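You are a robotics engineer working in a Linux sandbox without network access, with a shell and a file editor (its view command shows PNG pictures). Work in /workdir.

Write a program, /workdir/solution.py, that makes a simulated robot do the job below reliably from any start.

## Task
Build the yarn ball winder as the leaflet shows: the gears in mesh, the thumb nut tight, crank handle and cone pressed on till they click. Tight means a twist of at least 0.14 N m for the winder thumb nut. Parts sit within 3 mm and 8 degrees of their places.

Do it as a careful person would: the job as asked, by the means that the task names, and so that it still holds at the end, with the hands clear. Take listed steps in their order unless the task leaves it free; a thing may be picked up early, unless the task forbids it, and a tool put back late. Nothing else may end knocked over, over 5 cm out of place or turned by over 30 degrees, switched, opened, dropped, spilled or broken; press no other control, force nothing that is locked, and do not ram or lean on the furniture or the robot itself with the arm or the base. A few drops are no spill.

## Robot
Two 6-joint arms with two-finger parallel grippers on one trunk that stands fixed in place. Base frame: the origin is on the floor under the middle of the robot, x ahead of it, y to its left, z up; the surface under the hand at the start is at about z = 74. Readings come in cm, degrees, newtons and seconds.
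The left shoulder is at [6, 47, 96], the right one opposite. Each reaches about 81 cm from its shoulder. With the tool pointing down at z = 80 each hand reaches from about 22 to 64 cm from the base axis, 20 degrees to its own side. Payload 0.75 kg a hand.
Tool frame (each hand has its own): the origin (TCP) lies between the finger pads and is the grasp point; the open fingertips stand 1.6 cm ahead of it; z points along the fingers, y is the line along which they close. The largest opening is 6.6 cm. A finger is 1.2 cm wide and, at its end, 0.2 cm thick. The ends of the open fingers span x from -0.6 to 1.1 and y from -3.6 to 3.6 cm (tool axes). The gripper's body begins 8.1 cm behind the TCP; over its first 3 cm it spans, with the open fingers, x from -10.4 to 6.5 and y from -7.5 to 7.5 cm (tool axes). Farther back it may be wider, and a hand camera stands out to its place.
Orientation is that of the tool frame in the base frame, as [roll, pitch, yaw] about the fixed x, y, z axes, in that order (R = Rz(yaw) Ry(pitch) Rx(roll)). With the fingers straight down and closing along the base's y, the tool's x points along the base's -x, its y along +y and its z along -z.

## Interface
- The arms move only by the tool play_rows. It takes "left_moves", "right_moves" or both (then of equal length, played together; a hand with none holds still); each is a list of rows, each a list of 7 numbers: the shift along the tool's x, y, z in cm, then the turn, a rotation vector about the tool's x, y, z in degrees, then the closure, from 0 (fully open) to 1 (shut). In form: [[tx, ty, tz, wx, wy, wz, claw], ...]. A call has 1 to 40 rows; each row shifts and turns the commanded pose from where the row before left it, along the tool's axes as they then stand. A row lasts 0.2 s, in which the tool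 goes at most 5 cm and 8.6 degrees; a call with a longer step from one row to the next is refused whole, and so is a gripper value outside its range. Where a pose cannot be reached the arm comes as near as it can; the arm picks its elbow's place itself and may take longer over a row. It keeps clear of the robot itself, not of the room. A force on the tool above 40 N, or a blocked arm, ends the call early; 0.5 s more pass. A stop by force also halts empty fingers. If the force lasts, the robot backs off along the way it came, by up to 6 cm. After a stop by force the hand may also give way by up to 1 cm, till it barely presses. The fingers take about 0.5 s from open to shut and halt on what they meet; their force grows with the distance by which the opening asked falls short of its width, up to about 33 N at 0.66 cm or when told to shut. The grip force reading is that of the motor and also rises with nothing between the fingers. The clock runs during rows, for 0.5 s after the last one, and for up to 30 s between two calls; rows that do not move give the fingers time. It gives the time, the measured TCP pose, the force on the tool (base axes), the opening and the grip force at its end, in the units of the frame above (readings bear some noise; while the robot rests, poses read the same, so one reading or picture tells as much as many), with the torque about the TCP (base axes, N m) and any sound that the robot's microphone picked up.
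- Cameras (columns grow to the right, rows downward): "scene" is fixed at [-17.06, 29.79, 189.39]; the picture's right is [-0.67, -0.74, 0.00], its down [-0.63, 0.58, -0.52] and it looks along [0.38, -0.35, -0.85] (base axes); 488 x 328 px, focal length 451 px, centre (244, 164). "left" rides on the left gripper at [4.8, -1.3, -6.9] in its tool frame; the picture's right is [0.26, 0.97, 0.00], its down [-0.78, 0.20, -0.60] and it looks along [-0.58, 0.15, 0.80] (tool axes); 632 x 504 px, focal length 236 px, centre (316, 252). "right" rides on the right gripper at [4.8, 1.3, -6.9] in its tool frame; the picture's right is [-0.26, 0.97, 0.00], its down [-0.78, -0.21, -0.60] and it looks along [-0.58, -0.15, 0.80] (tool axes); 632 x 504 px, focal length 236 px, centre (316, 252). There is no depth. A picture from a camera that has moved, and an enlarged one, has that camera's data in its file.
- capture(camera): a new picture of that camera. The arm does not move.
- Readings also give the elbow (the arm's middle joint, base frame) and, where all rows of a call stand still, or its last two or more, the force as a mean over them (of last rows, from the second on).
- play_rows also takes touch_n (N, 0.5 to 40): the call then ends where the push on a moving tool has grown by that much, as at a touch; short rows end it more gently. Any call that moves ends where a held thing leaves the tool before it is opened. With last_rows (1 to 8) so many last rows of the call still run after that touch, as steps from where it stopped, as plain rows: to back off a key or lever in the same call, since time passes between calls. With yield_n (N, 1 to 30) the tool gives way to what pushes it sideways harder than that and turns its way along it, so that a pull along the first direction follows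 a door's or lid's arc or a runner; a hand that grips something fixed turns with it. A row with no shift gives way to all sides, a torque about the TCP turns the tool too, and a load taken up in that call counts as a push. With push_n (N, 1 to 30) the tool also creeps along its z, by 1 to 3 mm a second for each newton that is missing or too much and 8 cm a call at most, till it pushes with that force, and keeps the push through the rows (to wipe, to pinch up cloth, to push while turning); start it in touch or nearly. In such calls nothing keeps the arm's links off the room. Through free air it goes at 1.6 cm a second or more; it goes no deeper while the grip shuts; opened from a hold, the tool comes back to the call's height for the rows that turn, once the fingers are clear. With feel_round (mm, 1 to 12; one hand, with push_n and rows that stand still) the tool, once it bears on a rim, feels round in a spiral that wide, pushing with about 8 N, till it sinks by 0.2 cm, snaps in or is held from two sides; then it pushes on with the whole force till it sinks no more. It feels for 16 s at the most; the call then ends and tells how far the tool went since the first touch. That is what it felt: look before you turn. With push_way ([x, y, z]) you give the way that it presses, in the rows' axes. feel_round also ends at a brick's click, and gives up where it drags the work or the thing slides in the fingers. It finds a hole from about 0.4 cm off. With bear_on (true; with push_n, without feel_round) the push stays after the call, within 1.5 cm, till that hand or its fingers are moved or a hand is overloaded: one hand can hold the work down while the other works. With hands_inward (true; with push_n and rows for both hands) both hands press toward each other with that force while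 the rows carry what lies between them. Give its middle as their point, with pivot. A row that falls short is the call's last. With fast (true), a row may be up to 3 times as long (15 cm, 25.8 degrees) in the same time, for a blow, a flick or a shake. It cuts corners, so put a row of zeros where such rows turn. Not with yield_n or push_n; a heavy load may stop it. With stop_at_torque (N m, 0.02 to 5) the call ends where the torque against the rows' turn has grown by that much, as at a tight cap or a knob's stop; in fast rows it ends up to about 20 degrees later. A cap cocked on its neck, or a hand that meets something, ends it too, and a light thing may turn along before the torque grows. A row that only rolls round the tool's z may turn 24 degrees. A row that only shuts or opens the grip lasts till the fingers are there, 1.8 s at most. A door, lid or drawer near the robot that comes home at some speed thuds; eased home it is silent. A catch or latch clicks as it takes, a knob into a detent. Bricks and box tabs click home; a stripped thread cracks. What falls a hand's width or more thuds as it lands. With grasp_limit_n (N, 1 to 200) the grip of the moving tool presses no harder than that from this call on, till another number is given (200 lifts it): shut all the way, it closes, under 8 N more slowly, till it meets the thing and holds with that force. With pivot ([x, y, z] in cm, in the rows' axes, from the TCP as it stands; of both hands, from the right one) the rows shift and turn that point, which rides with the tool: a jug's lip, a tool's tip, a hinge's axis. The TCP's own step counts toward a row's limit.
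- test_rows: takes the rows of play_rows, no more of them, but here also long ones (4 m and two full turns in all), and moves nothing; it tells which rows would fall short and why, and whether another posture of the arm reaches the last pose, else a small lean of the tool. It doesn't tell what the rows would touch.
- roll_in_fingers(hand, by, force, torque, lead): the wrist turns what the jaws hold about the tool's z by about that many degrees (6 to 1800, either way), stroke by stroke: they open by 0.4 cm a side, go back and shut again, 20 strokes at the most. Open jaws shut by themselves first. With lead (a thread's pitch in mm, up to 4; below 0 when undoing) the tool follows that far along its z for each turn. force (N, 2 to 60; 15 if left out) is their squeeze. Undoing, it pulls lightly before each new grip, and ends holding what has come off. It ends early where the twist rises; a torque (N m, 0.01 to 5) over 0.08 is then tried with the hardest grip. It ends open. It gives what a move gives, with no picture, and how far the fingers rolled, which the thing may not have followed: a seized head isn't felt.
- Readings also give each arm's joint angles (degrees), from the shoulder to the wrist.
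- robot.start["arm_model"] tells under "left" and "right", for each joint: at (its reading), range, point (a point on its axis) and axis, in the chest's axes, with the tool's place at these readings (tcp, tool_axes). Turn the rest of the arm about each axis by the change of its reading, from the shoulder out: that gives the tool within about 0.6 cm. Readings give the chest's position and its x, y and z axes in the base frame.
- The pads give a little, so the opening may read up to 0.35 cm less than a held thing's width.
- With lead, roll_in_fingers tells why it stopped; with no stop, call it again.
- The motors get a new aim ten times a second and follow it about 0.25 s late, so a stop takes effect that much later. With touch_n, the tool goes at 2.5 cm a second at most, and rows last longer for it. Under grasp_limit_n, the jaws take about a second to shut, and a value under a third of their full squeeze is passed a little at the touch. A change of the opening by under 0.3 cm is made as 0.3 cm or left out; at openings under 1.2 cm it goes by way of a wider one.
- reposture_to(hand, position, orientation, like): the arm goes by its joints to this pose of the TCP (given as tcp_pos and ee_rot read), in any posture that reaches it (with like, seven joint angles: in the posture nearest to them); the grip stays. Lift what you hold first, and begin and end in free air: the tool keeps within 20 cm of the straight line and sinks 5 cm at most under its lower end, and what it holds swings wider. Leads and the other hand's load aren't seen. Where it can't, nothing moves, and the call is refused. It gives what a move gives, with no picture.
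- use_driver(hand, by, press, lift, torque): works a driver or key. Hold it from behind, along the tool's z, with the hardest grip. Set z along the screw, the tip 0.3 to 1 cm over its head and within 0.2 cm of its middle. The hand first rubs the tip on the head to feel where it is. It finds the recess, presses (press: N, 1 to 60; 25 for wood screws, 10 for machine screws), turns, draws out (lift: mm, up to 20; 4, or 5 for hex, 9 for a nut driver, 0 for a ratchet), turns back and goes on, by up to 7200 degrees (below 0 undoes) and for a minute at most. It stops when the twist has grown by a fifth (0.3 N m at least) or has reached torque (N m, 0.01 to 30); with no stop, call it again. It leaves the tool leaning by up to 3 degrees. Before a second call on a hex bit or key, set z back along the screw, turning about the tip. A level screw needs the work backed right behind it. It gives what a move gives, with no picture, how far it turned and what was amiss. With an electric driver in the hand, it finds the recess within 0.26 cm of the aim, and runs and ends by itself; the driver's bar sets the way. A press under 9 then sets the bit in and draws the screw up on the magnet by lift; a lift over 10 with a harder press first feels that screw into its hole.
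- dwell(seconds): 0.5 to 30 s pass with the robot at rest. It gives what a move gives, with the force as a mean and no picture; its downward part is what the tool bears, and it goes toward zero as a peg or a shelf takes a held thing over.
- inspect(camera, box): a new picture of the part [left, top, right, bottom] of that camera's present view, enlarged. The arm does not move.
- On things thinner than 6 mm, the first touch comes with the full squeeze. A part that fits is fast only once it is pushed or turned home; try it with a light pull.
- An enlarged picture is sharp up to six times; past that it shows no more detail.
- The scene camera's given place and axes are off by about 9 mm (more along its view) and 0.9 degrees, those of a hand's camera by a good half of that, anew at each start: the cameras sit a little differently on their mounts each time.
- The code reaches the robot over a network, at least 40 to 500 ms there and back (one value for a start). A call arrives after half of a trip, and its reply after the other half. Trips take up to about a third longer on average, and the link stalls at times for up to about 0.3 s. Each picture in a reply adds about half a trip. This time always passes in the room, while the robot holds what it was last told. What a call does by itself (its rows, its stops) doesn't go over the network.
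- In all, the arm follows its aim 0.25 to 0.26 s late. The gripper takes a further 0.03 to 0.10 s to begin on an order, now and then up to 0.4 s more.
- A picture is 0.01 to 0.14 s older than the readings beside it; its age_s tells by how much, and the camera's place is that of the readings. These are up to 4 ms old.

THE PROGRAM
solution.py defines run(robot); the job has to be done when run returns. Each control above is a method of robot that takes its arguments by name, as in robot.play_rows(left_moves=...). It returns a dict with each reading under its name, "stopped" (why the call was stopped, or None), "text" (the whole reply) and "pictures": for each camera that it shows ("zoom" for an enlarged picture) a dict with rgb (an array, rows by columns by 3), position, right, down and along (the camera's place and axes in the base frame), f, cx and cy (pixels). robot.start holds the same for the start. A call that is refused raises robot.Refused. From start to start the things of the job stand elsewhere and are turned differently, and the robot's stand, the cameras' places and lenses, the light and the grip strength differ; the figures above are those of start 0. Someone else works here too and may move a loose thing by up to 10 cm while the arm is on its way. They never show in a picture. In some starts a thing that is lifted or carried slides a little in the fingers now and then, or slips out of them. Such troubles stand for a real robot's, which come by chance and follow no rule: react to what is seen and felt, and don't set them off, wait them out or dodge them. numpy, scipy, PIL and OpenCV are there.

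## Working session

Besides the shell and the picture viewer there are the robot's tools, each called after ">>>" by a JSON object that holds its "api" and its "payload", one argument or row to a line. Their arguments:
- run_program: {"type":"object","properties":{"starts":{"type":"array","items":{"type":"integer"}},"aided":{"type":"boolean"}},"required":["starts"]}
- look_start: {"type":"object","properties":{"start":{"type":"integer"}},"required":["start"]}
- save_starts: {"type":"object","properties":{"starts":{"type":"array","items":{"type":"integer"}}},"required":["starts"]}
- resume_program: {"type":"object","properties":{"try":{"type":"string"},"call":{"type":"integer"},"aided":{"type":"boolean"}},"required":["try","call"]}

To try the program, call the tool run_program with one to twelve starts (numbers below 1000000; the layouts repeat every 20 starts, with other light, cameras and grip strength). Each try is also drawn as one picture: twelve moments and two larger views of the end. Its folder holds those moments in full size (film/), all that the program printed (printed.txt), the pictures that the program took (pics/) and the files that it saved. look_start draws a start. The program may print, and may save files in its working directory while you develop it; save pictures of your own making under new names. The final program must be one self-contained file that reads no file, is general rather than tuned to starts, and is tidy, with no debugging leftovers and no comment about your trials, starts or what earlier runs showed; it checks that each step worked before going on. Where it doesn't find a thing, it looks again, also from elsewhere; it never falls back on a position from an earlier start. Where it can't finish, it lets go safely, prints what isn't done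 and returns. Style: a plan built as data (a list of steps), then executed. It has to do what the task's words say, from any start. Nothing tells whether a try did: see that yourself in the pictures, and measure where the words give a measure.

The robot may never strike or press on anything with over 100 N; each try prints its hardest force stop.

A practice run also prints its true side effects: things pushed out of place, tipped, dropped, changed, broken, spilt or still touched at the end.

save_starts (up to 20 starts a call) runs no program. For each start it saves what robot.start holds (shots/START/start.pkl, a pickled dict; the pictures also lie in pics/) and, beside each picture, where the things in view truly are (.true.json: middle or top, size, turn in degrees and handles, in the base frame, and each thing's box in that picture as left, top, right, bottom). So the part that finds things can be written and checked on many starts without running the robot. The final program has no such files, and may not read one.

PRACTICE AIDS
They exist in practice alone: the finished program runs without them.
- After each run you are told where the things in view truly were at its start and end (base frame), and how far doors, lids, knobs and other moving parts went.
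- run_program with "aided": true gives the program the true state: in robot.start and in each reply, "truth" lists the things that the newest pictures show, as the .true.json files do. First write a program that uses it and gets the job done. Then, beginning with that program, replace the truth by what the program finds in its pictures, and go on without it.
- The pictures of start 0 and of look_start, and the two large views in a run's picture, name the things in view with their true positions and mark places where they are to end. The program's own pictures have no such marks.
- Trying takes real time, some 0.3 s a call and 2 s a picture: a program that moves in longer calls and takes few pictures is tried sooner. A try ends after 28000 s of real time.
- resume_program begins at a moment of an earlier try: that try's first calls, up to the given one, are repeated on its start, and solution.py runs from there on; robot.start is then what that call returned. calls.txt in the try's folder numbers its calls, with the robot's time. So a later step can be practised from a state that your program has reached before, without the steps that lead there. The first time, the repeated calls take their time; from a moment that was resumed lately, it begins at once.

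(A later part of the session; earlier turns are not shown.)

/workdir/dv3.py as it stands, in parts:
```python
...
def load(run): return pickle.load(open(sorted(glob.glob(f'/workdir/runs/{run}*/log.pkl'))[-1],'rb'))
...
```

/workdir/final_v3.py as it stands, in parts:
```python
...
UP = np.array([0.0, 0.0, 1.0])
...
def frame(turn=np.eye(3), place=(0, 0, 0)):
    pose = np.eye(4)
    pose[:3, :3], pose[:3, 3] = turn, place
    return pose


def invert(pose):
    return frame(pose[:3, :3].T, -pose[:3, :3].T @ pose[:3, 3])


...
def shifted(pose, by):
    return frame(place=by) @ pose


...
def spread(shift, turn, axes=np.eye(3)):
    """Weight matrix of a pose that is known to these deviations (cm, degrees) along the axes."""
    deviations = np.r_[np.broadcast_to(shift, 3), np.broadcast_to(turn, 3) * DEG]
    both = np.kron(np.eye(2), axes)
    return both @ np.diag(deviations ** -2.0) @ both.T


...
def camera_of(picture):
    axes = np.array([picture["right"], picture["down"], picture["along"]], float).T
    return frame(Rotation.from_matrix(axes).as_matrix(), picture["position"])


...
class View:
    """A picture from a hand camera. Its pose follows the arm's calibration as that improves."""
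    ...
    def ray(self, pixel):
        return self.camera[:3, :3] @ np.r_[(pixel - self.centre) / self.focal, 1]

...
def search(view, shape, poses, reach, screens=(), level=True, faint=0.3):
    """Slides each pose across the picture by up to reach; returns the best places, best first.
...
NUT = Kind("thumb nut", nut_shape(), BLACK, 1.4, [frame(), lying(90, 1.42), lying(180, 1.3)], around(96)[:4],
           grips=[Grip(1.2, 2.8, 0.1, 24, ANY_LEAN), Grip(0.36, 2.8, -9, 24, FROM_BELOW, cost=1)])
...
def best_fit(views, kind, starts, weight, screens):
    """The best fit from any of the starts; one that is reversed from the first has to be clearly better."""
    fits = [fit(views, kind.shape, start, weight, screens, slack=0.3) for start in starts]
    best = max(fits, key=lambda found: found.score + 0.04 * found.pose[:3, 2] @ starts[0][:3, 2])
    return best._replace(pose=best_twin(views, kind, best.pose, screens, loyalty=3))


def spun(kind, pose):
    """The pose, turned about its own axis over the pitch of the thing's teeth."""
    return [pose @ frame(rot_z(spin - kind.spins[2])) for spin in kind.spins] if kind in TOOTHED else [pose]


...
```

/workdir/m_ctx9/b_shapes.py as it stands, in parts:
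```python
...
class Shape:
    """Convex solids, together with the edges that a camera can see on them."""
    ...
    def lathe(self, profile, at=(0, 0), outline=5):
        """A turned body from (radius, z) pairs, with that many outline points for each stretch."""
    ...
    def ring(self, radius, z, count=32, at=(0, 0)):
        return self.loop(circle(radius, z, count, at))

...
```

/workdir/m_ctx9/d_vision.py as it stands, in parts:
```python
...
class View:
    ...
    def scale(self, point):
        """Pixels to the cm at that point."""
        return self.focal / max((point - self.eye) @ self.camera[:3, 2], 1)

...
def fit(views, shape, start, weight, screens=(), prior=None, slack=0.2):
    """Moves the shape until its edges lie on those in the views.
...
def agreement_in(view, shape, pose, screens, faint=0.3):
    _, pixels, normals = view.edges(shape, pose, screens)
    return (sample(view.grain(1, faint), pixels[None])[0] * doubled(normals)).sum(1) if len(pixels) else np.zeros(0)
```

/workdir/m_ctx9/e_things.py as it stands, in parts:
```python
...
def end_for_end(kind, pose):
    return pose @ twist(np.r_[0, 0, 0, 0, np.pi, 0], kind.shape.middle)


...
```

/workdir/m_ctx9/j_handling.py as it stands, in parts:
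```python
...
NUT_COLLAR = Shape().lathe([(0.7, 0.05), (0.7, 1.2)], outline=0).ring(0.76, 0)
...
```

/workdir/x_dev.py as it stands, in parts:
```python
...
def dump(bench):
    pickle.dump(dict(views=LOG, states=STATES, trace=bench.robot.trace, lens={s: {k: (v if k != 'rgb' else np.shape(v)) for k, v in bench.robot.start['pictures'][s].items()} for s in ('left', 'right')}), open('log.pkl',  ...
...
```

```bash
cd /workdir && cat m/h_looking.py; sed -n 100,175p m/f_finding.py
```

```text
# ---------------------------------------------------------------- looking

OVERVIEWS = {"right": [((27, -36, 106), 15, 0), ((41, -38, 106), 15, 12), ((44, -18, 106), 15, 28),
                       ((38, -12, 104), 20, 8), ((26, -10, 106), 15, 0)],
             "left": [((27, 16, 106), -15, 0), ((41, 16, 106), -15, 14)]}
SECOND_VIEWS = {"right": [((30, -46, 101), 0, 0), ((48, -40, 101), 0, 20), ((48, -24, 101), 40, 25),
                          ((34, -24, 101), -20, 0), ((42, -4, 101), 50, 25)],
                "left": [((46, 18, 101), -30, 28), ((40, 2, 101), -50, 25), ((28, 4, 101), -30, 0)]}
WANTED = ((LARGE_GEAR, 1), (HOLDER, 1), (GUIDE, 1), (SMALL_GEAR, 1), (CONE, 1), (SPACER, 2), (NUT, 1), (CRANK, 1))
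CONVINCING, PLAUSIBLE, DOUBTFUL = 0.72, 0.6, 0.5


def enlarged(arm, box):
    return arm.robot.inspect(camera=arm.side, box=[int(edge) for edge in box])["pictures"]["zoom"]


def look(arm, points):
    """A view that is enlarged as far as it can be and still show the points."""
    size = arm.picture_size
    local = apply(invert(arm.pose @ arm.mount(arm.errors)), points)
    pixels = np.clip(local[:, :2] / np.maximum(local[:, 2:], 1) * arm.focal + size / 2, 0, size)
    span = size * np.clip(((np.ptp(pixels, axis=0) + 24) / size).max(), 0.25, 1)
    corner = np.clip((pixels.min(0) + pixels.max(0) - span) / 2, 0, size - span)
    return View(arm, enlarged(arm, np.r_[corner, corner + span].round()))


def surroundings(thing, margin):
    """The corners of a box that reaches margin beyond the thing, sideways."""
    corners = apply(thing.pose, thing.shape.corners)
    return np.concatenate([corners + [x, y, 0] for x in (-margin, margin) for y in (-margin, margin)])


def overview(arm):
    """All that the camera sees beyond the fingers, put together from two enlarged halves."""
    width, height = arm.picture_size
    halves = [enlarged(arm, (left, 0, left + width / 2, height / 2)) for left in (0, width / 2)]
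    left, right = [np.asarray(half["rgb"], float) for half in halves]
    right *= np.median((left[:, -1] + 1) / (right[:, 0] + 1), axis=0)
    return View(arm, {**halves[0], "rgb": np.hstack([left, right]).clip(0, 255).astype(np.uint8)})


def sweep(bench, stations, fingers=None):
    """Overviews from all the stations. If given, fingers collects close views of each hand's fingertips."""
    views = []
    for arm in bench.arms:
        for number, station in enumerate(stations[arm.side]):
            bench.travel(arm, hand_pose(*station))
            if arm.claw:
                arm.grip(FULL_OPENING)
            views.append(overview(arm))
            if fingers is not None and number < 3:
                fingers[arm].append(View(arm, enlarged(arm, np.r_[0.25 * arm.picture_size, 0.75 * arm.picture_size])))
    return views


def vantages(bench, arm, point, distance):
    """Reachable, clear hand poses from which the camera sees the point at that distance, past the fingers."""
    mount = arm.mount(arm.errors)
    aim = apply(mount, unit(np.array([0, -0.45, 1])) * distance)
    poses = np.array([hand_pose(point, heading, tilt) @ frame(place=-aim)
                      for heading in range(-180, 180, 20) for tilt in (0, 12, 24, 36, 48, -12, -24, -36)])
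    joints = joints_for(arm.shoulder, poses)
    poses = poses[(joint_room(joints) > 6 * DEG) & (wall_room(arm, joints) > 1)]
    return poses[bench.room(poses, hand_points(FULL_OPENING)) > 1] if len(poses) else poses


def varied(arm, poses, count):
    """That many of the poses, in postures as different as may be."""
    if not len(poses):
        return []
    joints, chosen = joints_for(arm.shoulder, poses) * [2, 2, 2, 1, 1, 0.5], []
    apart = np.linalg.norm(joints - np.median(joints, axis=0), axis=1) * -1
    while len(chosen) < min(count, len(poses)):
        chosen.append(apart.argmax())
        apart = np.linalg.norm(joints[:, None] - joints[chosen], axis=2).min(1)
    return sorted(poses[chosen], key=lambda pose: joints_for(arm.shoulder, pose)[5])


def calibrate_on(bench, marks, views, fingers, reaches):
    for reach in reaches:
        sightings = [sight_mark(view, mark, reach) for view in views for mark in marks]
        calibrate(bench.arms, marks, fingers + [seen for seen in sightings if seen])
        for view in views:
            view.update()
    bench.home = bench.base.pose


def views_of(bench, arm, mark, count):
    """That many views of a landmark in different postures: from close by, or from further off if need be."""
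    poses = []
    for distance in (25, 33, 41):
        poses += list(vantages(bench, arm, mark.middle, distance)) if len(poses) < 2 * count else []
    for pose in varied(arm, np.array(poses), count):
        bench.travel(arm, pose)
        yield look(arm, surroundings(mark, 1))


def find_things(bench, views, enough, disturbed=True):
    """Adds what is still missing and shows in the views with enough merit; returns whether all is there then."""
    for kind, count in WANTED:
        finds = candidates(bench, views, kind, disturbed)
        while len(bench.named(kind.name)) < count and (find := next(finds, None)):
            thing = Thing(kind, settled(kind, find.pose))
            known = any(near_twins(thing, other) for other in bench.things)
            printed = any(card.shape.distance(apply(invert(card.pose), thing.middle[None]))[0] < 0
                          for card in bench.named(LEAFLET.name))
            if find.merit - 0.05 * bench.times_in_vain(thing) > enough and not known and not printed:
                note("found", thing, find.merit, thing.middle, tilt_of(thing.pose) / DEG)
                bench.things.append(thing)
    return all(len(bench.named(kind.name)) == count for kind, count in WANTED)


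def candidates(bench, views, kind, disturbed):
    """What may be of the kind: first where and how it is to be expected, then however it may have fallen."""
    screens, families = bench.things, [attitudes(kind, rest) for rest in kind.rests]
    table, floor = ground(bench.edge), ground(bench.edge, screens)
    if kind is HOLDER:
        yield from detect(views, FULL_HOLDER, families, screens, table)
    for holder in bench.named(HOLDER.name) if kind is GUIDE else ():
        yield Find(holder.pose @ GUIDE_IN_HOLDER, 0.1 + merit_of(views, kind, holder.pose @ GUIDE_IN_HOLDER, screens))
    tops = [(apply(bench.base.pose, (x, 0, DECK)), 5) for x in (-9, 0, 9)]
    disguised = kind.colour == BASE.colour
    yield from detect(views, kind, families if disturbed else families[:1], screens, table, tops * disguised)
    tops += [(apply(gear.pose, (x, 0, 1)), 5) for gear in bench.named(LARGE_GEAR.name) for x in (-4, 4)]
    yield from detect(views, kind, families, screens, floor, tops, 5)
    if kind.grips and disturbed:
        yield from detect(views, kind, [slants(kind)], screens, floor, tops * disguised, 2)
    for seat in {part.seat for part in bench.mirages if part.kind is kind and part.seat}:
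        perches = [(seat_place(bench, seat) + height * UP, 1) for height in np.arange(seat.depth, -0.5, -1)]
        yield from detect(views, kind, [sum(families, slants(kind))], screens, floor, perches, 0)


def seek_missing(bench):
    """Seeks what is missing: first around the place where a part was lost, then all over the table."""
    arm, lost, views = bench.arm, bench.lost, []
    bench.floor, bench.lost = HIGH_FLOOR, None
    try:
        for pose in varied(arm, vantages(bench, arm, lost.middle, 30), 2) if lost else ():
            bench.travel(arm, pose)
            arm.grip(FULL_OPENING)
            views.append(look(arm, surroundings(lost, 11)))
        for stations in (OVERVIEWS, SECOND_VIEWS):
            if find_things(bench, views, CONVINCING):
                return
            views += sweep(bench, stations)
        if not find_things(bench, views, PLAUSIBLE):
            find_things(bench, views, DOUBTFUL)
    finally:
        bench.floor = LOW_FLOOR


def survey(bench):
    """Finds the base, calibrates both arms on it and on the guide's holder, and finds all the parts."""
    right, left = bench.arms
    for arm in bench.arms:
        arm.anchor()
    del bench.things[1:]
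    close_views = {arm: [] for arm in bench.arms}
    views = sweep(bench, OVERVIEWS, close_views)
    fingers = [sight_fingers(close_views.pop(arm)) for arm in bench.arms]
    pose = find_base(views)
    if pose is None:
        views += sweep(bench, SECOND_VIEWS)
        pose = find_base(views)
    if pose is None:
        raise Setback("the base is nowhere to be seen")
    bench.base = Thing(BASE, pose)
    calibrate_on(bench, [bench.base], views, fingers, (5, 1.5))
    bench.edge = table_edge(views, bench.things, bench.base.middle[0] - 7)
    leaflet = find_leaflet(max(views, key=lambda view: view.camera[0, 2]))
    bench.things += [bench.base] + ([] if leaflet is None else [Thing(LEAFLET, leaflet)])
    finds = detect(views, FULL_HOLDER, [attitudes(HOLDER, frame())], bench.things, ground(bench.edge))
    holders = [Thing(FULL_HOLDER, find.pose) for find in finds[:1]]
    for arm, mark, count in [(left, holder, 4) for holder in holders] + [(left, bench.base, 3), (right, bench.base, 6)]:
        views += views_of(bench, arm, mark, count)
    calibrate_on(bench, [bench.base] + holders, views, fingers, (3, 1, 0.4))
    note("edge", float(bench.edge), len(holders))
    if not find_things(bench, views, PLAUSIBLE, disturbed=False):
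        find_things(bench, views + sweep(bench, SECOND_VIEWS), PLAUSIBLE)
    bench.floor = LOW_FLOOR
def best_twin(views, kind, pose, screens, loyalty=0):
    """Of the turns that look alike, the one that the views support best; with loyalty, the nearer count more."""
    twins, steps = [pose @ frame(rot_z(angle)) for angle in around(kind.twins)], np.arange(kind.twins)
    support = [sum((agreement_in(view, kind.shape, twin, screens) - 0.35).sum() for view in views) for twin in twins]
    return twins[np.argmax(support - loyalty * np.minimum(steps, kind.twins - steps).clip(0, 3))]


def matches(view, kind, families, place, reach, screens):
    """For each family of poses, the best way in which one of them fits the view near place."""
    for family in families:
        poses = search(view, kind.shape, [resting(kind, pose, place) for pose in family], reach, screens)
        fits = [fit([view], kind.shape, pose, rest_weight(kind, pose), screens, slack=0.35)
                for pose in poses[:1 if len(family) < 6 else 3]]
        yield from sorted(fits, key=lambda found: -found.score)[:1]


def all_round(view, shape, pose, screens):
    """How well the edges agree if each direction counts alike; else a disc seen edge-on fits any straight edge."""
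    directions = doubled(view.edges(shape, pose, screens)[2])
    weights = 1 / (np.maximum(directions @ directions.T, 0) ** 2).sum(1)
    return agreement_in(view, shape, pose, screens) @ weights / (weights.sum() + 0.2)


def merit_of(views, kind, pose, screens):
    """How well edges and colour agree with this pose in all the views that show the place."""
    total = weights = 0.0
    middle = apply(pose, kind.shape.middle)
    for view in views:
        sketch = apply(pose, kind.shape.corners)
        share = view.shows(sketch, screens).mean()
        if share > 0.4:
            found = fit([view], kind.shape, pose, spread((0.3, 0.3, 0.1), (0.5, 0.5, 2)), screens, slack=0.3)
            weight = share ** 2 * min(view.scale(middle) / 12, 1.5)
            score = all_round(view, kind.shape, found.pose, screens) if kind in (SPACER, NUT) else found.score
            total += weight * (score + 0.3 * colour_share(view, kind, found.pose, screens))
            weights += weight
    return total / (weights + 0.15)


def alike(kind, a, b):
    return (np.linalg.norm(apply(a, kind.shape.middle) - apply(b, kind.shape.middle)) < 0.5
            and a[:3, 2] @ b[:3, 2] > 0.98 and (kind.twins > 1 or a[:3, 0] @ b[:3, 0] > 0.98))


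def detect(views, kind, families, screens, floor, spots=(), count=3):
    """Everything in the views that may be of this kind, in a pose of one of the families; the likeliest first.

    It is sought at that many patches of its colour in each view, and at the spots (place, reach).
    """
    finds = []
    for view in views:
        places = [(place, 0.6 * kind.size + 0.8) for place in patches(view, kind, screens, count, floor)]
        places += [(place, reach) for place, reach in spots if view.shows(place[None] + UP, screens)[0]]
        finds += [(found.score * min(found.count / 60, 1), surfaced(view, kind, found.pose)) for place, reach in places
                  for found in matches(view, kind, families, place, reach, screens) if found.score > 0.22]
    ranked = []
    for _, pose in sorted(finds, key=lambda item: -item[0])[:14]:
        if not any(alike(kind, pose, other.pose) for other in ranked):
            pose = best_twin(views, kind, pose, screens)
            ranked.append(Find(pose, merit_of(views, kind, pose, screens)))
    ranked.sort(key=lambda find: -find.merit)
    ranked[:3] = [propped(views, kind, find, screens) for find in ranked[:3]]
    return sorted(ranked, key=lambda find: -find.merit)


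def propped(views, kind, find, screens):
    """The find at the slant and height that all the views give together, unless it rests and that fits as well."""
    showing = [view for view in views if view.shows(apply(find.pose, kind.shape.corners), screens).mean() > 0.4]
    if len(showing) < 2 or not kind.grips:
        return find
    pose = find.pose
    for slack in (0.7, 0.3):
        pose = fit(showing, kind.shape, pose, spread(1, 15), screens, slack=slack).pose
    pose = surfaced(showing[0], kind, pose)
    merit = merit_of(views, kind, pose, screens)
    margin = -0.02 if rest_near(kind, find.pose) is None else 0.06
```

```bash
cd /workdir && cat t35.py; sed -n 1,100p m/f_finding.py | grep -n -A12 "def rest_weight\|def surfaced"; cat m/i_planning.py
```

```text
from t33 import *
def collar(v,pose,scr):
    if pose[2,2]>0: pose=pose@twist(np.r_[0,0,0,np.pi,0,0],np.array([0,0,.79]))
    out=[]
    for r,z in((.76,0),(.8,0),(.84,0),(.8,.36),(.84,.36),(.88,.36)):
        s=Shape().box((-.1,.1),(-.1,.1),(1,1.1)).ring(r,z,32)
        _,px,n=v.edges(s,pose,scr)
        out.append((sample(v.grain(1,.1),px[None])[0]*doubled(n)).sum(1).mean() if len(px) else np.nan)
    return np.round(out,2)
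for run,idx in (('026_start12',(64,65,67,68,69,70,71)),('026_start7',(88,89,92,93,150,151)),('024_start1',(91,92)),('024_start8',(72,73)),('026_start8',(81,82)),('026_start4',(102,103)),('026_start5',(90,91))):
    L=load(run)
    for i in idx:
        st=L['views'][i if run!='026_start12' or i not in(67,68) else 69]['state']
        if run=='026_start7' and i>=150: st=L['views'][152]['state']
        b,v=view_at(L,i,bench_at(st)); 
        if not b.named('thumb nut'): continue
        part=b.named('thumb nut')[0]
        s=search(v,part.shape,spun(NUT,part.pose),1.0,b.others(part))[:3]
        if not s: continue
        f=best_fit([v],NUT,s,rest_weight(NUT,part.pose,.4),b.others(part))
        print(run,i,round(v.scale(part.middle)),round(f.score,2),collar(v,f.pose,b.others(part)))
87:def rest_weight(kind, pose, height=0.12):
88-    """How firmly lying on a flat top fixes a pose. A rod may well be propped up on something."""
89-    if rest_near(kind, pose) is None or (kind in (CRANK, GUIDE) and tilt_of(pose) > 45 * DEG):
90-        return spread((3, 3, 0.5), 10)
91-    return spread((3, 3, height), (2.5, 2.5, 15) if kind is GUIDE else (0.7, 0.7, 15))
92-
93-
94:def surfaced(view, kind, pose):
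95-    """The pose, drawn towards the camera as far as it takes to get the thing out of the table."""
96-    sight = view.eye - apply(pose, kind.shape.middle)
97-    return shifted(pose, sight / sight[2] * max(TABLE - 0.3 - apply(pose, kind.shape.corners)[:, 2].min(), 0))
98-
99-
100-def best_twin(views, kind, pose, screens, loyalty=0):


# ---------------------------------------------------------------- planning a move

# host: the name of what the part sits on. place: where, in the host's frame. depth: how far it slides on.
# turns: gives the turns about its axis that the part may have there.
# catch: how far above its place it stops until it is screwed or pressed home. lean: the hand's greatest lean there.
Seat = namedtuple("Seat", "host place depth turns catch lean", defaults=(0.0, 90))

# grasp: the tool's pose in the part's frame. width: the part's, between the fingers.
# opening: that of the fingers as they come and go. goal: the pose that the part is to have.
# seat: the seat in which the move ends; None for a halt on the table.
Move = namedtuple("Move", "part arm grasp width opening cost goal seat", defaults=(None, None))

STAND_OFFS = (8.0, 3.0)
HOVER = 0.7
FINGER_GAPS = ((1.3, 0.0), (0.6, 3.0))
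PAD_MIDDLE = 0.2
FINGERTIP = np.array([0.35, 0, 1.6])
SHIFTS_OUT = np.concatenate([np.zeros((1, 3))] + [circle(reach, 0, 12) for reach in (1.5, 3, 5)])
DETOUR_COST, DEAD_END_COST, TILT_COST, SHAKY_COST, TOPPLING_COST = 1.5, 12.0, 2.5, 5.0, 60.0
MISS_COST, RETRY_COST = 12.0, 1.5


def any_turn(bench):
    return around(24)


def either_way(bench):
    return around(2)


def pin_outwards(bench):
    """The large gear's turns that keep its pin away from the small gear."""
    return np.arange(-105, 106, 7.5) * DEG


def in_mesh(bench):
    """The small gear's turns at which its teeth fall between those of the large gear."""
    large = heading_of(invert(bench.base.pose) @ bench.named(LARGE_GEAR.name)[0].pose)
    return (np.pi - 32 * large) / 14 + around(14)


def seat_place(bench, seat):
    return apply(bench.named(seat.host)[0].pose, seat.place)


def seated_poses(bench, seat):
    place = seat_place(bench, seat)
    return np.array([frame(bench.base.pose[:3, :3] @ rot_z(turn), place) for turn in seat.turns(bench)])


@cache
def hand_hull(opening):
    points = hand_points(opening)
    return points[ConvexHull(points[:, :3]).vertices]


def above_table(tools, opening):
    hull = hand_hull(opening)
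    return (tools[:, 2, :3] @ hull[:, :3].T - hull[:, 3]).min(1) + tools[:, 2, 3] > LOW_FLOOR


def grasps_of(part, grip, opening):
    """The tool's poses in the part's frame, with the fingertips as deep as the part and its support allow."""
    def depth(height, tool):
        corner = abs(tool[2, :2]) @ [0.67, opening / 2 + 0.3]
        return (height - 0.17 - corner) / max(-tool[2, 2], 0.01)

    aim = np.array([0, 0, grip.height])
    above_support = apply(part.pose, aim)[2] - apply(part.pose, part.shape.corners)[:, 2].min()
    grasps = []
    for skew, side, lean in product(grip.skews, around(grip.sides), np.union1d(grip.leans, np.negative(grip.leans))):
        own = frame(rot_x(skew * DEG) @ rot_z(side) @ rot_y(np.pi - lean * DEG), aim)
        deep = min(depth(grip.height - grip.floor, own), depth(above_support, part.pose @ own), grip.depth)
        if deep > 0.35 and (part.pose @ own)[2, 2] < 0.1 and (not skew or tilt_of(part.pose) > 45 * DEG):
            grasps.append(own @ frame(place=(-PAD_MIDDLE, 0, deep - 1.6)))
    grasps = np.array(grasps).reshape(-1, 4, 4)
    return grasps[above_table(part.pose @ grasps, opening)]


def lean_of(tools):
    return np.arccos(np.clip(-tools[..., 2, 2], -1, 1)) / DEG


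def lean_cost(tools, easy_lean):
    """Leaning costs a little, and soon a lot once the hand comes down near the table."""
    return (lean_of(tools) / easy_lean) ** 2 + (np.maximum(lean_of(tools) - 50, 0) / 12) ** 2


def lift_of(part):
    """How far the part has to rise before it is free."""
    return 1.0 + (part.seat.depth if part.seat else 1.6 if part.kind is GUIDE else 0.2)


def stations_cost(arm, stations):
    """The strain of working through the stations, and the joint angles at the first."""
    joints = [joints_for(arm.shoulder, tools) - arm.errors[:6] for tools in stations]
    usable = np.all([(abs(q - joints[0]).max(-1) < 45 * DEG) & (wall_room(arm, q) > 0) for q in joints], axis=0)
    return np.where(usable, np.max([strain(q) for q in joints], axis=0), np.inf), joints[0]


def crowding(bench, stations, points, left_out=()):
    """The cost of little room around the hand: high if it may graze something, infinite if it would hit it."""
    room = np.min([bench.room(tools, points, left_out) for tools in stations], axis=0)
    return np.interp(room, (-0.3, -0.01, 0, 0.4), (25, 10, 0.4, 0), left=np.inf)


def taking_costs(bench, arm, picks, lift, points, left_out=()):
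    """For each tool pose, the cost of closing in on it and lifting a part from there."""
    stations = [picks, shifted(picks, UP * lift)] + [backed(picks, by) for by in STAND_OFFS]
    costs = stations_cost(arm, stations)[0]
    usable = np.isfinite(costs)
    if usable.any():
        costs[usable] += crowding(bench, [tools[usable] for tools in stations], points, left_out)
    return 0.7 * costs + lean_cost(picks, 60)


def grips_on(bench, part, gap):
    """All the ways in which a hand could grip the part as it lies, whatever is around it."""
    for grip in part.kind.grips:
        opening = round(grip.width + grip.spare + gap, 2)
        grasps = grasps_of(part, grip, opening)
        for arm in bench.arms if len(grasps) else ():
            yield Move(part, arm, grasps, grip.width, opening, grip.cost)


def ways_to_take(bench, part, gap):
    """The grips on the part that are in reach and clear of everything; for a held part, the one that it is in."""
    if part.carrier in bench.arms:
        arm = part.carrier
        return [Move(part, arm, invert(part.local), arm.opening, min(round(arm.opening + gap, 1), FULL_OPENING), 0.0)]
    ways = []
    for grips in () if bench.arm.held else grips_on(bench, part, gap):
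        picks = part.pose @ grips.grasp
        costs = taking_costs(bench, grips.arm, picks, lift_of(part), hand_points(grips.opening))
        for tried in part.tried:
            costs += RETRY_COST * (np.linalg.norm(picks - tried, axis=1) < (0.4, 0.4, 0.4, 1)).all(1)
        ways += [grips._replace(grasp=grasp, cost=grips.cost + cost)
                 for grasp, cost in zip(grips.grasp, costs) if np.isfinite(cost)]
    return ways


def blindness(way):
    """The cost of a grip in which the camera looks along a tall part, so that its lower end is hidden."""
    eye, heights = (way.grasp @ way.arm.given_mount)[:3, 3], way.part.shape.corners[:, 2]
    return 0.5 * np.ptp(heights) * max(1 - np.arctan2(np.hypot(*eye[:2]), eye[2] - heights.min()) / (20 * DEG), 0)


def rise_at(seat):
    """From how far above its goal a part comes straight down: on a seat, or (None) on the table."""
    return HOVER + (seat.depth if seat else 0.6)


def free_turn(part, grasp):
    """The turn about its own axis with which a round part is set down, so that the fingers come from above."""
    return frame(rot_z(0 if part.kind in (GUIDE, LARGE_GEAR) else -np.arctan2(grasp[1, 2], grasp[0, 2])))


def ways_to_goals(way, goals, penalties, seat, count=40):
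    """The cheapest moves that begin with this grip and end within reach and above the table."""
    if not seat:
        goals = goals @ free_turn(way.part, way.grasp)
    tools = goals @ way.grasp
    cost, joints = stations_cost(way.arm, [tools, shifted(tools, UP * rise_at(seat)), backed(tools, 4)])
    cost += lean_cost(tools, 25) + blindness(way) if seat else lean_cost(tools, 60)
    cost[(lean_of(tools) > (seat.lean if seat else 90) + 1) | ~above_table(tools, way.opening)] = np.inf
    cost += way.cost + penalties + 0.03 * abs(joints - joints_for(way.arm.shoulder, way.part.pose @ way.grasp)).sum(-1)
    return [way._replace(goal=goals[k], cost=cost[k], seat=seat)
            for k in np.argsort(cost)[:count] if np.isfinite(cost[k])]


def placing_cost(bench, move):
    """The move's cost, with that of the crowding where it ends. The part may fall the last little way."""
    tool = shifted(move.goal @ move.grasp, 0.2 * UP)
    stations = np.array([tool, shifted(tool, UP * rise_at(move.seat)), backed(tool, 4)])
    return move.cost + crowding(bench, [stations], hand_points(move.opening), [move.part]).max()


def way_out(bench, arm, part, tool, points):
    """The least level shift after which the gripped part can rise freely: none, unless something overhangs it."""
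    for shift in () if part.seat or part.kind is GUIDE else SHIFTS_OUT:
        slide = np.array([shifted(tool, share * shift + 0.3 * UP) for share in np.linspace(0, 1, 5)])
        rise = np.array([shifted(tool, shift + height * UP) for height in np.arange(1, 6, 0.7)])
        if joint_room(joints_for(arm.shoulder, slide[-1])) > 0 or not shift.any():
            sliding, rising = [bench.room(tools, points, [part]) for tools in (slide, rise)]
            least = 0.4 if shift.any() else min(sliding[0], 0.3) - 0.1
            if sliding.min() > min(sliding[0], 0.3) - 0.1 and rising.min() > np.clip(rising[0] - 0.05, least, 1.05):
                return shift
    return np.zeros(3)


def has_route(bench, move):
    part, lifted = move.part, move.part.pose @ move.grasp
    points = moving_points(round(move.width, 1), part, invert(move.grasp))
    if not move.arm.held:
        lifted = shifted(lifted, way_out(bench, move.arm, part, lifted, points) + UP * lift_of(part))
    return bench.route(move.arm, lifted, shifted(move.goal @ move.grasp, UP * rise_at(move.seat)), points, [part])


def best_move(bench, part, goals, penalties, seat=None):
    """The cheapest way to take the part and bring it to one of the goals; or None."""
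    best = None
    for gap, surcharge in FINGER_GAPS:
        if not len(goals) or (best and best.cost < surcharge + 2):
            break
        moves = [move for way in ways_to_take(bench, part, gap)
                 for move in ways_to_goals(way, goals, penalties + surcharge, seat)]
        routes = 0
        for move in sorted(moves, key=lambda option: option.cost)[:1500]:
            to_beat = best.cost - 0.02 if best else np.inf
            if routes > 25 or move.cost > to_beat:
                break
            move = move._replace(cost=placing_cost(bench, move))
            if move.cost < to_beat:
                routes += 1
                best = move if has_route(bench, move) else best
    return best


def onward_costs(bench, part, poses, goals, penalties, seat=None):
    """For poses in which the part rests alike, the cost of bringing it from there to one of the goals."""
    there, costs = Thing(part.kind, poses[0]), np.full(len(poses), np.inf)
    for grips in grips_on(bench, there, FINGER_GAPS[0][0]):
        if grips.cost >= 2:
            continue
        moves = [move._replace(part=part) for grasp in grips.grasp
                 for move in ways_to_goals(grips._replace(grasp=grasp), goals, penalties, seat, 3)]
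        good = {}
        for move in sorted(moves, key=lambda option: option.cost)[:150]:
            lean = round(lean_of(move.grasp)), np.sign(move.grasp[2, 0]), part.kind is GUIDE and round(move.grasp[0, 1])
            if len(good) < 8 and lean not in good and placing_cost(bench, move) < move.cost + 1:
                good[lean] = move
        for move in good.values():
            costs = np.minimum(costs, move.cost + taking_costs(bench, move.arm, poses @ move.grasp, lift_of(there),
                                                               hand_points(move.opening)[::5], [part]))
    return costs


def as_held(part, places):
    """Poses of a held part that sits too askew to be set down neatly: the hand points down, as low as it can."""
    points = moving_points(FULL_OPENING, part, part.local)
    tools = np.array([hand_pose(place, n * 30, 0) for n, place in enumerate(places)])
    tools[:, 2, 3] += (points[:, 2] + points[:, 3]).max()
    return tools @ part.local @ invert(free_turn(part, invert(part.local)))


def resting_places(bench, part, seat):
    """Poses on free parts of the table, each with the cost of going on from there."""
    kind, shoulder = part.kind, bench.arms[0].shoulder
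    places = np.array([[x, y, TABLE] for x in np.arange(26, 60, 2.5) for y in np.arange(-52, 12, 2.5)])
    gaps = np.min([thing.shape.distance(apply(invert(thing.pose), places + UP * height))
                   for thing in bench.others(part) for height in (0.5, 4)], axis=0)
    gaps = np.minimum(gaps, places[:, 0] - bench.edge - 1.5) - kind.shape.radius
    costs = 0.3 * np.maximum(5 - gaps, 0) + 0.012 * np.linalg.norm(places - part.middle, axis=1)
    remote = (np.maximum(abs(np.linalg.norm((places - shoulder)[:, :2], axis=1) - 43) - 5, 0) / 8) ** 2
    chosen = []
    for index in np.argsort(costs + 0.3 * remote):
        if gaps[index] > 1.5 and all(np.linalg.norm(places[index] - places[other]) > 3 for other in chosen):
            chosen.append(index)
    chosen = np.repeat(chosen[:50], 12).astype(int)
    goals, penalties = np.zeros((0, 4, 4)), np.zeros(0)
    for rest in sorted(kind.rests, key=tilt_of) if len(chosen) else ():
        poses = np.array([resting(kind, rest, places[index], n * 30 * DEG) for n, index in enumerate(chosen)])
        onward = onward_costs(bench, part, poses, seated_poses(bench, seat), 0, seat) if seat else np.inf
        if seat and len(goals) and onward.min() > penalties.min() + DETOUR_COST + 1:
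            easiest = np.argsort(penalties)[:100]
            by_detour = onward_costs(bench, part, poses, goals[easiest], penalties[easiest] + DETOUR_COST)
            onward = np.minimum(onward, by_detour)
        onward = np.minimum(onward, DEAD_END_COST + remote[chosen] + TILT_COST * tilt_of(rest))
        shaky = SHAKY_COST * (kind is GUIDE and tilt_of(rest) < DEG)
        goals, penalties = np.r_[goals, poses], np.r_[penalties, costs[chosen] + onward + shaky]
    if len(chosen) and part.carrier in bench.arms:
        goals, penalties = np.r_[goals, as_held(part, places[chosen])], np.r_[penalties, costs[chosen] + TOPPLING_COST]
    return goals, penalties


def move_aside(bench, part, seat=None):
    """A move to a free place on the table; if a seat is given, to one from which that is easily reached."""
    return best_move(bench, part, *resting_places(bench, part, seat))


def next_move(bench, part, seat):
    """The move to the seat; or to a halt on the table, if that makes the seat much easier to reach; or None."""
    direct = best_move(bench, part, seated_poses(bench, seat), MISS_COST * part.misses, seat)
    standing_guide = part.kind is GUIDE and tilt_of(part.pose) < 45 * DEG
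    reluctance = 0.5 + DETOUR_COST * max(part.halts - 1, 0) + 14 * standing_guide
    if direct and direct.cost < reluctance + 2:
        return direct
    aside = move_aside(bench, part, seat)
    return aside if aside and (not direct or aside.cost + reluctance < direct.cost) else direct


def by_either_end(bench, part, seat):
    """The next move for a spacer on its rim, for which either end will do as the top."""
    options = []
    for pose in (part.pose, end_for_end(part.kind, part.pose)):
        part.put(pose)
        options.append((next_move(bench, part, seat), pose))
    move, pose = min(options, key=lambda option: option[0].cost if option[0] else np.inf)
    part.put(pose)
    return move


def choose_move(bench, parts, seat):
    """The best move for one of the parts; failing that, one that takes a neighbour out of the way; or None."""
    held = [bench.arm.held] if bench.arm.held else []
    on_rim = [part for part in parts if part.kind is SPACER and tilt_of(part.pose) > 45 * DEG and not held]
    moves = [(by_either_end if part in on_rim else next_move)(bench, part, seat)
             for part in parts if part in held or not held]
    if not any(moves):
        others = held or [thing for thing in bench.loose() if thing not in parts and thing.kind is not GUIDE
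                          and thing.halts < 3 and min(gap_between(thing, other) for other in [*parts, bench.base]) < 4]
        moves = [move_aside(bench, thing) for thing in others]
    return min(filter(None, moves), key=lambda move: move.cost, default=None)


def gap_between(a, b):
    return min(one.shape.distance(skin_points(other, invert(one.pose) @ other.pose)[:, :3]).min()
               for one, other in ((a, b), (b, a)))


def in_the_way(bench, part, stand_ins):
    """Whether the part lies on something, or the stand-ins would touch it or shut it in."""
    if rest_near(part.kind, part.pose, TABLE) is None:
        return True
    return bool(stand_ins) and (min(gap_between(part, other) for other in stand_ins) < 1 or not move_aside(bench, part))


def clearing_move(bench, seats):
    """Builds the winder in thought; returns a move for the first part that has to make room, or None."""
    things, stand_ins = bench.things, []
    for kind, seat in seats:
        for part in bench.loose(kind) if kind is not GUIDE else ():
            bench.things = stand_ins + things
            places = in_the_way(bench, part, stand_ins) and resting_places(bench, part, seat)
            bench.things = things
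            move = places and best_move(bench, part, *places)
            if move:
                return move
        bench.things = stand_ins + things
        poses = seated_poses(bench, seat)
        bench.things = things
        stand_ins.append(Thing(kind, poses[len(poses) // 2]))
    return None


def top_of(part):
    return apply(part.pose, UP * part.shape.corners[:, 2].max())


def fingertip_way(bench, part, clear, touching, lean):
    """The cost, arm and pose (shut fingertips at the origin) for visiting places clear of the part, and touching it."""
    hands = np.array([hand_pose((0, 0, 0), heading, tilt) @ frame(place=-FINGERTIP)
                      for heading in range(-180, 180, 15) for tilt in range(-lean, lean + 1, 8)])
    clear, touching = [[shifted(hands, place) for place in places] for places in (clear, touching)]
    costs = np.maximum(crowding(bench, clear, hand_points(0)), crowding(bench, touching, hand_points(0), [part]))
    costs = np.array([costs + lean_cost(hands, 15) + stations_cost(arm, touching + clear)[0] for arm in bench.arms])
    arm, hand = np.unravel_index(costs.argmin(), costs.shape)
    return costs.min(), bench.arms[arm], hands[hand]


def slides_of(bench, part):
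    """The level shifts, best first, by which the part can slide freely to where a hand can take it."""
    pose, options = part.pose, []
    for shift in SHIFTS_OUT[np.linalg.norm(SHIFTS_OUT, axis=1) > 2]:
        slide = np.array([shifted(pose, share * shift) for share in np.linspace(0, 1, 6)])
        room = bench.room(slide, skin_points(part, frame()), [part])
        part.put(slide[-1])
        if room.min() > min(room[0], 0.2) - 0.1 and part.middle[0] > bench.edge + part.shape.radius + 1:
            costs = [way.cost for way in ways_to_take(bench, part, FINGER_GAPS[0][0])]
            options += [(min(costs), shift)] if costs else []
    part.put(pose)
    return [shift for _, shift in sorted(options, key=lambda option: option[0])]


def way_to_shove(bench, part):
    """The arm, and the poses from and to which its shut fingertips push the part to a better place; or None."""
    middle = np.r_[part.middle[:2], TABLE + 0.6]
    for shift in slides_of(bench, part):
        behind = ((middle - skin_points(part, part.pose)[:, :3]) @ unit(shift)).max()
        start, end = middle - (behind + 1.1) * unit(shift), middle - (behind + 0.4) * unit(shift) + shift
        cost, arm, hand = fingertip_way(bench, part, start + np.outer((0, 3, 6), UP), [end, (start + end) / 2], 64)
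        if cost < 25:
            return arm, shifted(hand, start), shifted(hand, end)
    return None
```

```bash
cd /workdir && cat > t90.py <<'EOF'
import glob, json, os, pickle, sys, cv2, numpy as np
from multiprocessing import Pool
def scan(run):
    out=[]
    for p in sorted(glob.glob(run+'/pics/*_zoom.json')):
        n=int(os.path.basename(p).split('_')[0])
        if n>700: continue
        j=json.load(open(p))
        if j['f']<420: continue
        im=cv2.imread(p[:-4]+'png',cv2.IMREAD_REDUCED_COLOR_4)
        if im is None: continue
        g=im.astype(float); v=g.max(2); med=np.median(v)
        m=((v<0.6*med)&(np.ptp(g,axis=2)<0.25*v+6)).astype(np.uint8)
        m=cv2.morphologyEx(m,cv2.MORPH_CLOSE,np.ones((5,5),np.uint8))
        k,lab,st,cen=cv2.connectedComponentsWithStats(m)
        H,W=m.shape
        for i in range(1,k):
            x,y,w,h,a=st[i]
            if x>2 and y>2 and x+w<W-2 and y+h<H-2 and 18<w<90 and .7<w/h<1.35 and a>.6*w*h and abs(cen[i][0]-W/2)<W*.2 and abs(cen[i][1]-H/2)<H*.25:
                out.append((p[:-4]+'png',cen[i]*4,w*4,h*4))
    return out
if __name__=='__main__':
    cv2.setNumThreads(1)
    runs=sorted(r for r in glob.glob('runs/*') if int(os.path.basename(r)[:3])>=26)
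    with Pool(2) as P: res=sum(P.map(scan,runs),[])
    pickle.dump(res,open('nutpics.pkl','wb')); print(len(runs),len(res))
EOF
time python t90.py
```

```text
107 962
real	1m58.951s
user	2m43.795s
sys	0m6.602s
```

```bash
cd /workdir && cat > t91.py <<'EOF'
import json, os, pickle, sys, cv2, numpy as np
from final_v3 import *
class FakeArm:
    joints=None; errors=None; opening=6.6
    def __init__(s,cam): s.cam=cam
    def tool_at(s,j,e): return shifted(s.cam,500*UP)
    def mount(s,e): return invert(s.tool_at(0,0))@s.cam
def view_of(p):
    j=json.load(open(p[:-3]+'json')); j['rgb']=cv2.imread(p)[...,::-1].copy()
    return View(FakeArm(camera_of(j)),j)
def fit_nut(item):
    p,cen,w,h=item; v=view_of(p); ray=v.ray(cen)
    mid=v.eye+ray*v.focal*2.86/w
    if not 72<mid[2]<78.5: return None
    pose=frame(place=mid-0.85*UP)
    st=search(v,NUT.shape,spun(NUT,pose),0.4)[:3]
    if not st: return None
    f=best_fit([v],NUT,st,spread((3,3,1),(3,3,15)),[])
    return p,f.pose,f.score
if __name__=='__main__':
    from multiprocessing import Pool
    cv2.setNumThreads(1)
    with Pool(2) as P: res=[r for r in P.map(fit_nut,pickle.load(open('nutpics.pkl','rb'))) if r]
    pickle.dump(res,open('nutfits.pkl','wb'))
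    print(len(res),np.histogram([r[2] for r in res],np.arange(0,1,.1))[0])
    for r in res:
        if 'start114' in r[0]: print(r[0],r[2].round(2))
EOF
time OMP_NUM_THREADS=1 python t91.py
```

```text
343 [  1   6  13  13  39 150 114   7   0]
runs/043_start114/pics/294_zoom.png 0.64
runs/043_start114/pics/307_zoom.png 0.63
runs/043_start114/pics/311_zoom.png 0.63
runs/043_start114/pics/313_zoom.png 0.55
runs/043_start114/pics/338_zoom.png 0.61
runs/043_start114/pics/340_zoom.png 0.26
real	0m27.869s
user	0m42.193s
sys	0m6.038s
```

```bash
cd /workdir && cat > t92.py <<'EOF'
from t91 import *
res=pickle.load(open('nutfits.pkl','rb'))
rows=[]
RADII=np.arange(.6,1.01,.04)
for p,pose,score in res:
    if score<.36 and '114' not in p: continue
    v=view_of(p)
    rev=end_for_end(NUT,pose)
    fr=fit([v],NUT.shape,rev,spread((3,3,1),(3,3,15)),slack=.3)
    old=agreement_in(v,NUT_COLLAR,rev,[],faint=.1).mean()
    a=[agreement_in(v,Shape().lathe([(.5,.05),(.5,1.2)],outline=0).ring(r,0),rev,[],faint=.1).mean() for r in RADII]
    rows.append((p,score,fr.score,old,np.array(a),v.scale(pose[:3,3])))
pickle.dump(rows,open('nutrows.pkl','wb'))
np.set_printoptions(precision=2,suppress=True,linewidth=200)
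print(RADII)
for r in sorted(rows,key=lambda r:-r[4][3:8].max())[:30]+[r for r in rows if 'start114' in r[0]]: print(r[0][5:-9],*np.round(r[1:4],2),r[4],round(r[5]))
print(np.percentile([r[4] for r in rows],[5,50,95],axis=0))
EOF
OMP_NUM_THREADS=1 python t92.py
```

```text
[0.6  0.64 0.68 0.72 0.76 0.8  0.84 0.88 0.92 0.96 1.  ]
026_start12/pics/210 0.55 0.57 0.38 [0.13 0.26 0.2  0.16 0.38 0.48 0.44 0.47 0.47 0.38 0.19] 56
026_start12/pics/213 0.53 0.54 0.4 [0.4  0.12 0.14 0.28 0.4  0.41 0.28 0.15 0.13 0.18 0.18] 76
043_start114/pics/338 0.61 0.64 0.31 [0.1  0.26 0.3  0.18 0.31 0.41 0.36 0.34 0.29 0.22 0.19] 53
043_start114/pics/340 0.26 0.29 0.26 [-0.07  0.17  0.43  0.14  0.26  0.27  0.25  0.29  0.15  0.19  0.15] 82
026_start7/pics/418 0.62 0.51 0.13 [-0.02 -0.01  0.04  0.02  0.13  0.02  0.05  0.03 -0.02 -0.04 -0.04] 57
027_start38/pics/259 0.61 0.52 0.04 [-0.    0.05  0.03  0.03  0.04  0.12  0.05 -0.03  0.    0.05  0.04] 55
026_start7/pics/603 0.54 0.43 0.12 [ 0.08  0.01 -0.04  0.    0.12 -0.02 -0.04  0.   -0.    0.   -0.02] 80
026_start7/pics/471 0.57 0.48 0.11 [ 0.07 -0.01  0.02  0.02  0.11  0.03  0.06  0.04  0.04 -0.01 -0.07] 60
026_start7/pics/304 0.47 0.26 0.05 [-0.03 -0.03 -0.03  0.09  0.05  0.01 -0.01 -0.03  0.04 -0.06 -0.04] 80
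026_start7/pics/302 0.59 0.49 -0.01 [-0.09 -0.07  0.01 -0.   -0.01 -0.04  0.08  0.09  0.02  0.03 -0.  ] 57
030_start53/pics/248 0.5 0.43 -0.03 [ 0.01  0.01  0.02 -0.12 -0.03  0.09  0.03  0.02 -0.05 -0.02  0.01] 55
029_start44/pics/266 0.65 0.55 0.09 [ 0.02  0.1   0.04  0.02  0.09  0.01 -0.08  0.03  0.03  0.   -0.03] 55
039_start91/pics/315 0.61 0.26 0.01 [ 0.06 -0.02  0.05 -0.    0.01  0.    0.09  0.    0.01  0.01  0.03] 55
028_start32/pics/243 0.56 0.47 0.02 [ 0.02 -0.01  0.05 -0.01  0.02  0.09 -0.04  0.   -0.    0.05  0.01] 59
032_start65/pics/352 0.47 0.44 0.08 [-0.02 -0.04  0.02 -0.03  0.08  0.04  0.04  0.   -0.02 -0.01  0.01] 79
026_start7/pics/402 0.39 0.39 -0.12 [-0.04  0.02 -0.01 -0.06 -0.12 -0.07  0.08  0.02 -0.04  0.03  0.  ] 80
034_start80/pics/248 0.53 0.43 0.08 [-0.01 -0.06  0.04  0.03  0.08  0.03 -0.04 -0.02 -0.02  0.03 -0.04] 78
029_start54/pics/301 0.66 0.39 0.01 [ 0.15 -0.01 -0.04 -0.04  0.01  0.08  0.03  0.01 -0.02  0.01 -0.01] 61
029_start54/pics/305 0.69 0.58 0.0 [-0.01  0.    0.02  0.06  0.   -0.06 -0.03  0.08  0.03  0.02  0.02] 54
026_start4/pics/337 0.52 0.2 0.02 [ 0.06  0.01  0.07  0.01  0.02  0.08  0.02 -0.02 -0.03 -0.02  0.03] 76
031_start57/pics/325 0.58 0.4 0.06 [-0.01 -0.02  0.02 -0.02  0.06  0.04  0.08  0.    0.04  0.01  0.01] 71
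026_start7/pics/264 0.54 0.49 -0.05 [ 0.05 -0.03  0.01 -0.01 -0.05 -0.05  0.08  0.01  0.06  0.02 -0.  ] 81
030_start53/pics/233 0.6 0.51 0.01 [ 0.06 -0.02  0.01 -0.    0.01  0.08 -0.09 -0.08 -0.04 -0.04 -0.06] 53
034_start77/pics/359 0.65 0.49 -0.04 [ 0.07 -0.04 -0.05  0.02 -0.04 -0.06  0.02  0.07  0.02 -0.04 -0.08] 54
026_start7/pics/620 0.63 0.52 0.03 [ 0.09  0.01  0.08  0.07  0.03  0.03  0.03  0.07 -0.07  0.02  0.02] 57
026_start7/pics/597 0.52 0.42 0.02 [-0.    0.01  0.07  0.07  0.02  0.06  0.03  0.05  0.05  0.02 -0.01] 61
026_start7/pics/653 0.6 0.5 -0.0 [ 0.03 -0.01  0.06  0.07 -0.    0.04  0.02  0.01  0.   -0.05 -0.01] 60
034_start89/pics/259 0.54 0.43 0.0 [ 0.01 -0.03  0.04  0.02  0.    0.07  0.01 -0.06  0.02  0.04  0.  ] 77
034_start80/pics/242 0.58 0.45 -0.04 [ 0.    0.03 -0.01 -0.1  -0.04  0.04  0.07  0.06  0.03  0.03 -0.01] 59
042_start106/pics/306 0.4 0.34 -0.0 [ 0.01 -0.03 -0.02 -0.08 -0.   -0.    0.    0.07 -0.08  0.    0.03] 54
043_start114/pics/294 0.64 0.49 0.01 [ 0.15  0.02  0.01  0.01  0.01  0.   -0.    0.   -0.    0.02  0.01] 82
043_start114/pics/307 0.63 0.39 0.02 [ 0.18  0.    0.02  0.02  0.02 -0.    0.01 -0.    0.01  0.02 -0.02] 61
043_start114/pics/311 0.63 0.54 0.01 [ 0.08  0.03  0.01  0.01  0.01 -0.01 -0.01  0.01  0.01  0.01  0.03] 53
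043_start114/pics/313 0.55 0.47 -0.01 [ 0.02 -0.02 -0.   -0.01 -0.01 -0.04 -0.01 -0.01 -0.01 -0.01  0.02] 81
043_start114/pics/338 0.61 0.64 0.31 [0.1  0.26 0.3  0.18 0.31 0.41 0.36 0.34 0.29 0.22 0.19] 53
043_start114/pics/340 0.26 0.29 0.26 [-0.07  0.17  0.43  0.14  0.26  0.27  0.25  0.29  0.15  0.19  0.15] 82
[[-0.04 -0.04 -0.04 -0.06 -0.05 -0.06 -0.06 -0.05 -0.05 -0.05 -0.05]
 [ 0.02  0.   -0.    0.   -0.    0.    0.   -0.   -0.   -0.   -0.  ]
 [ 0.15  0.07  0.05  0.05  0.05  0.06  0.06  0.05  0.06  0.06  0.06]]
```

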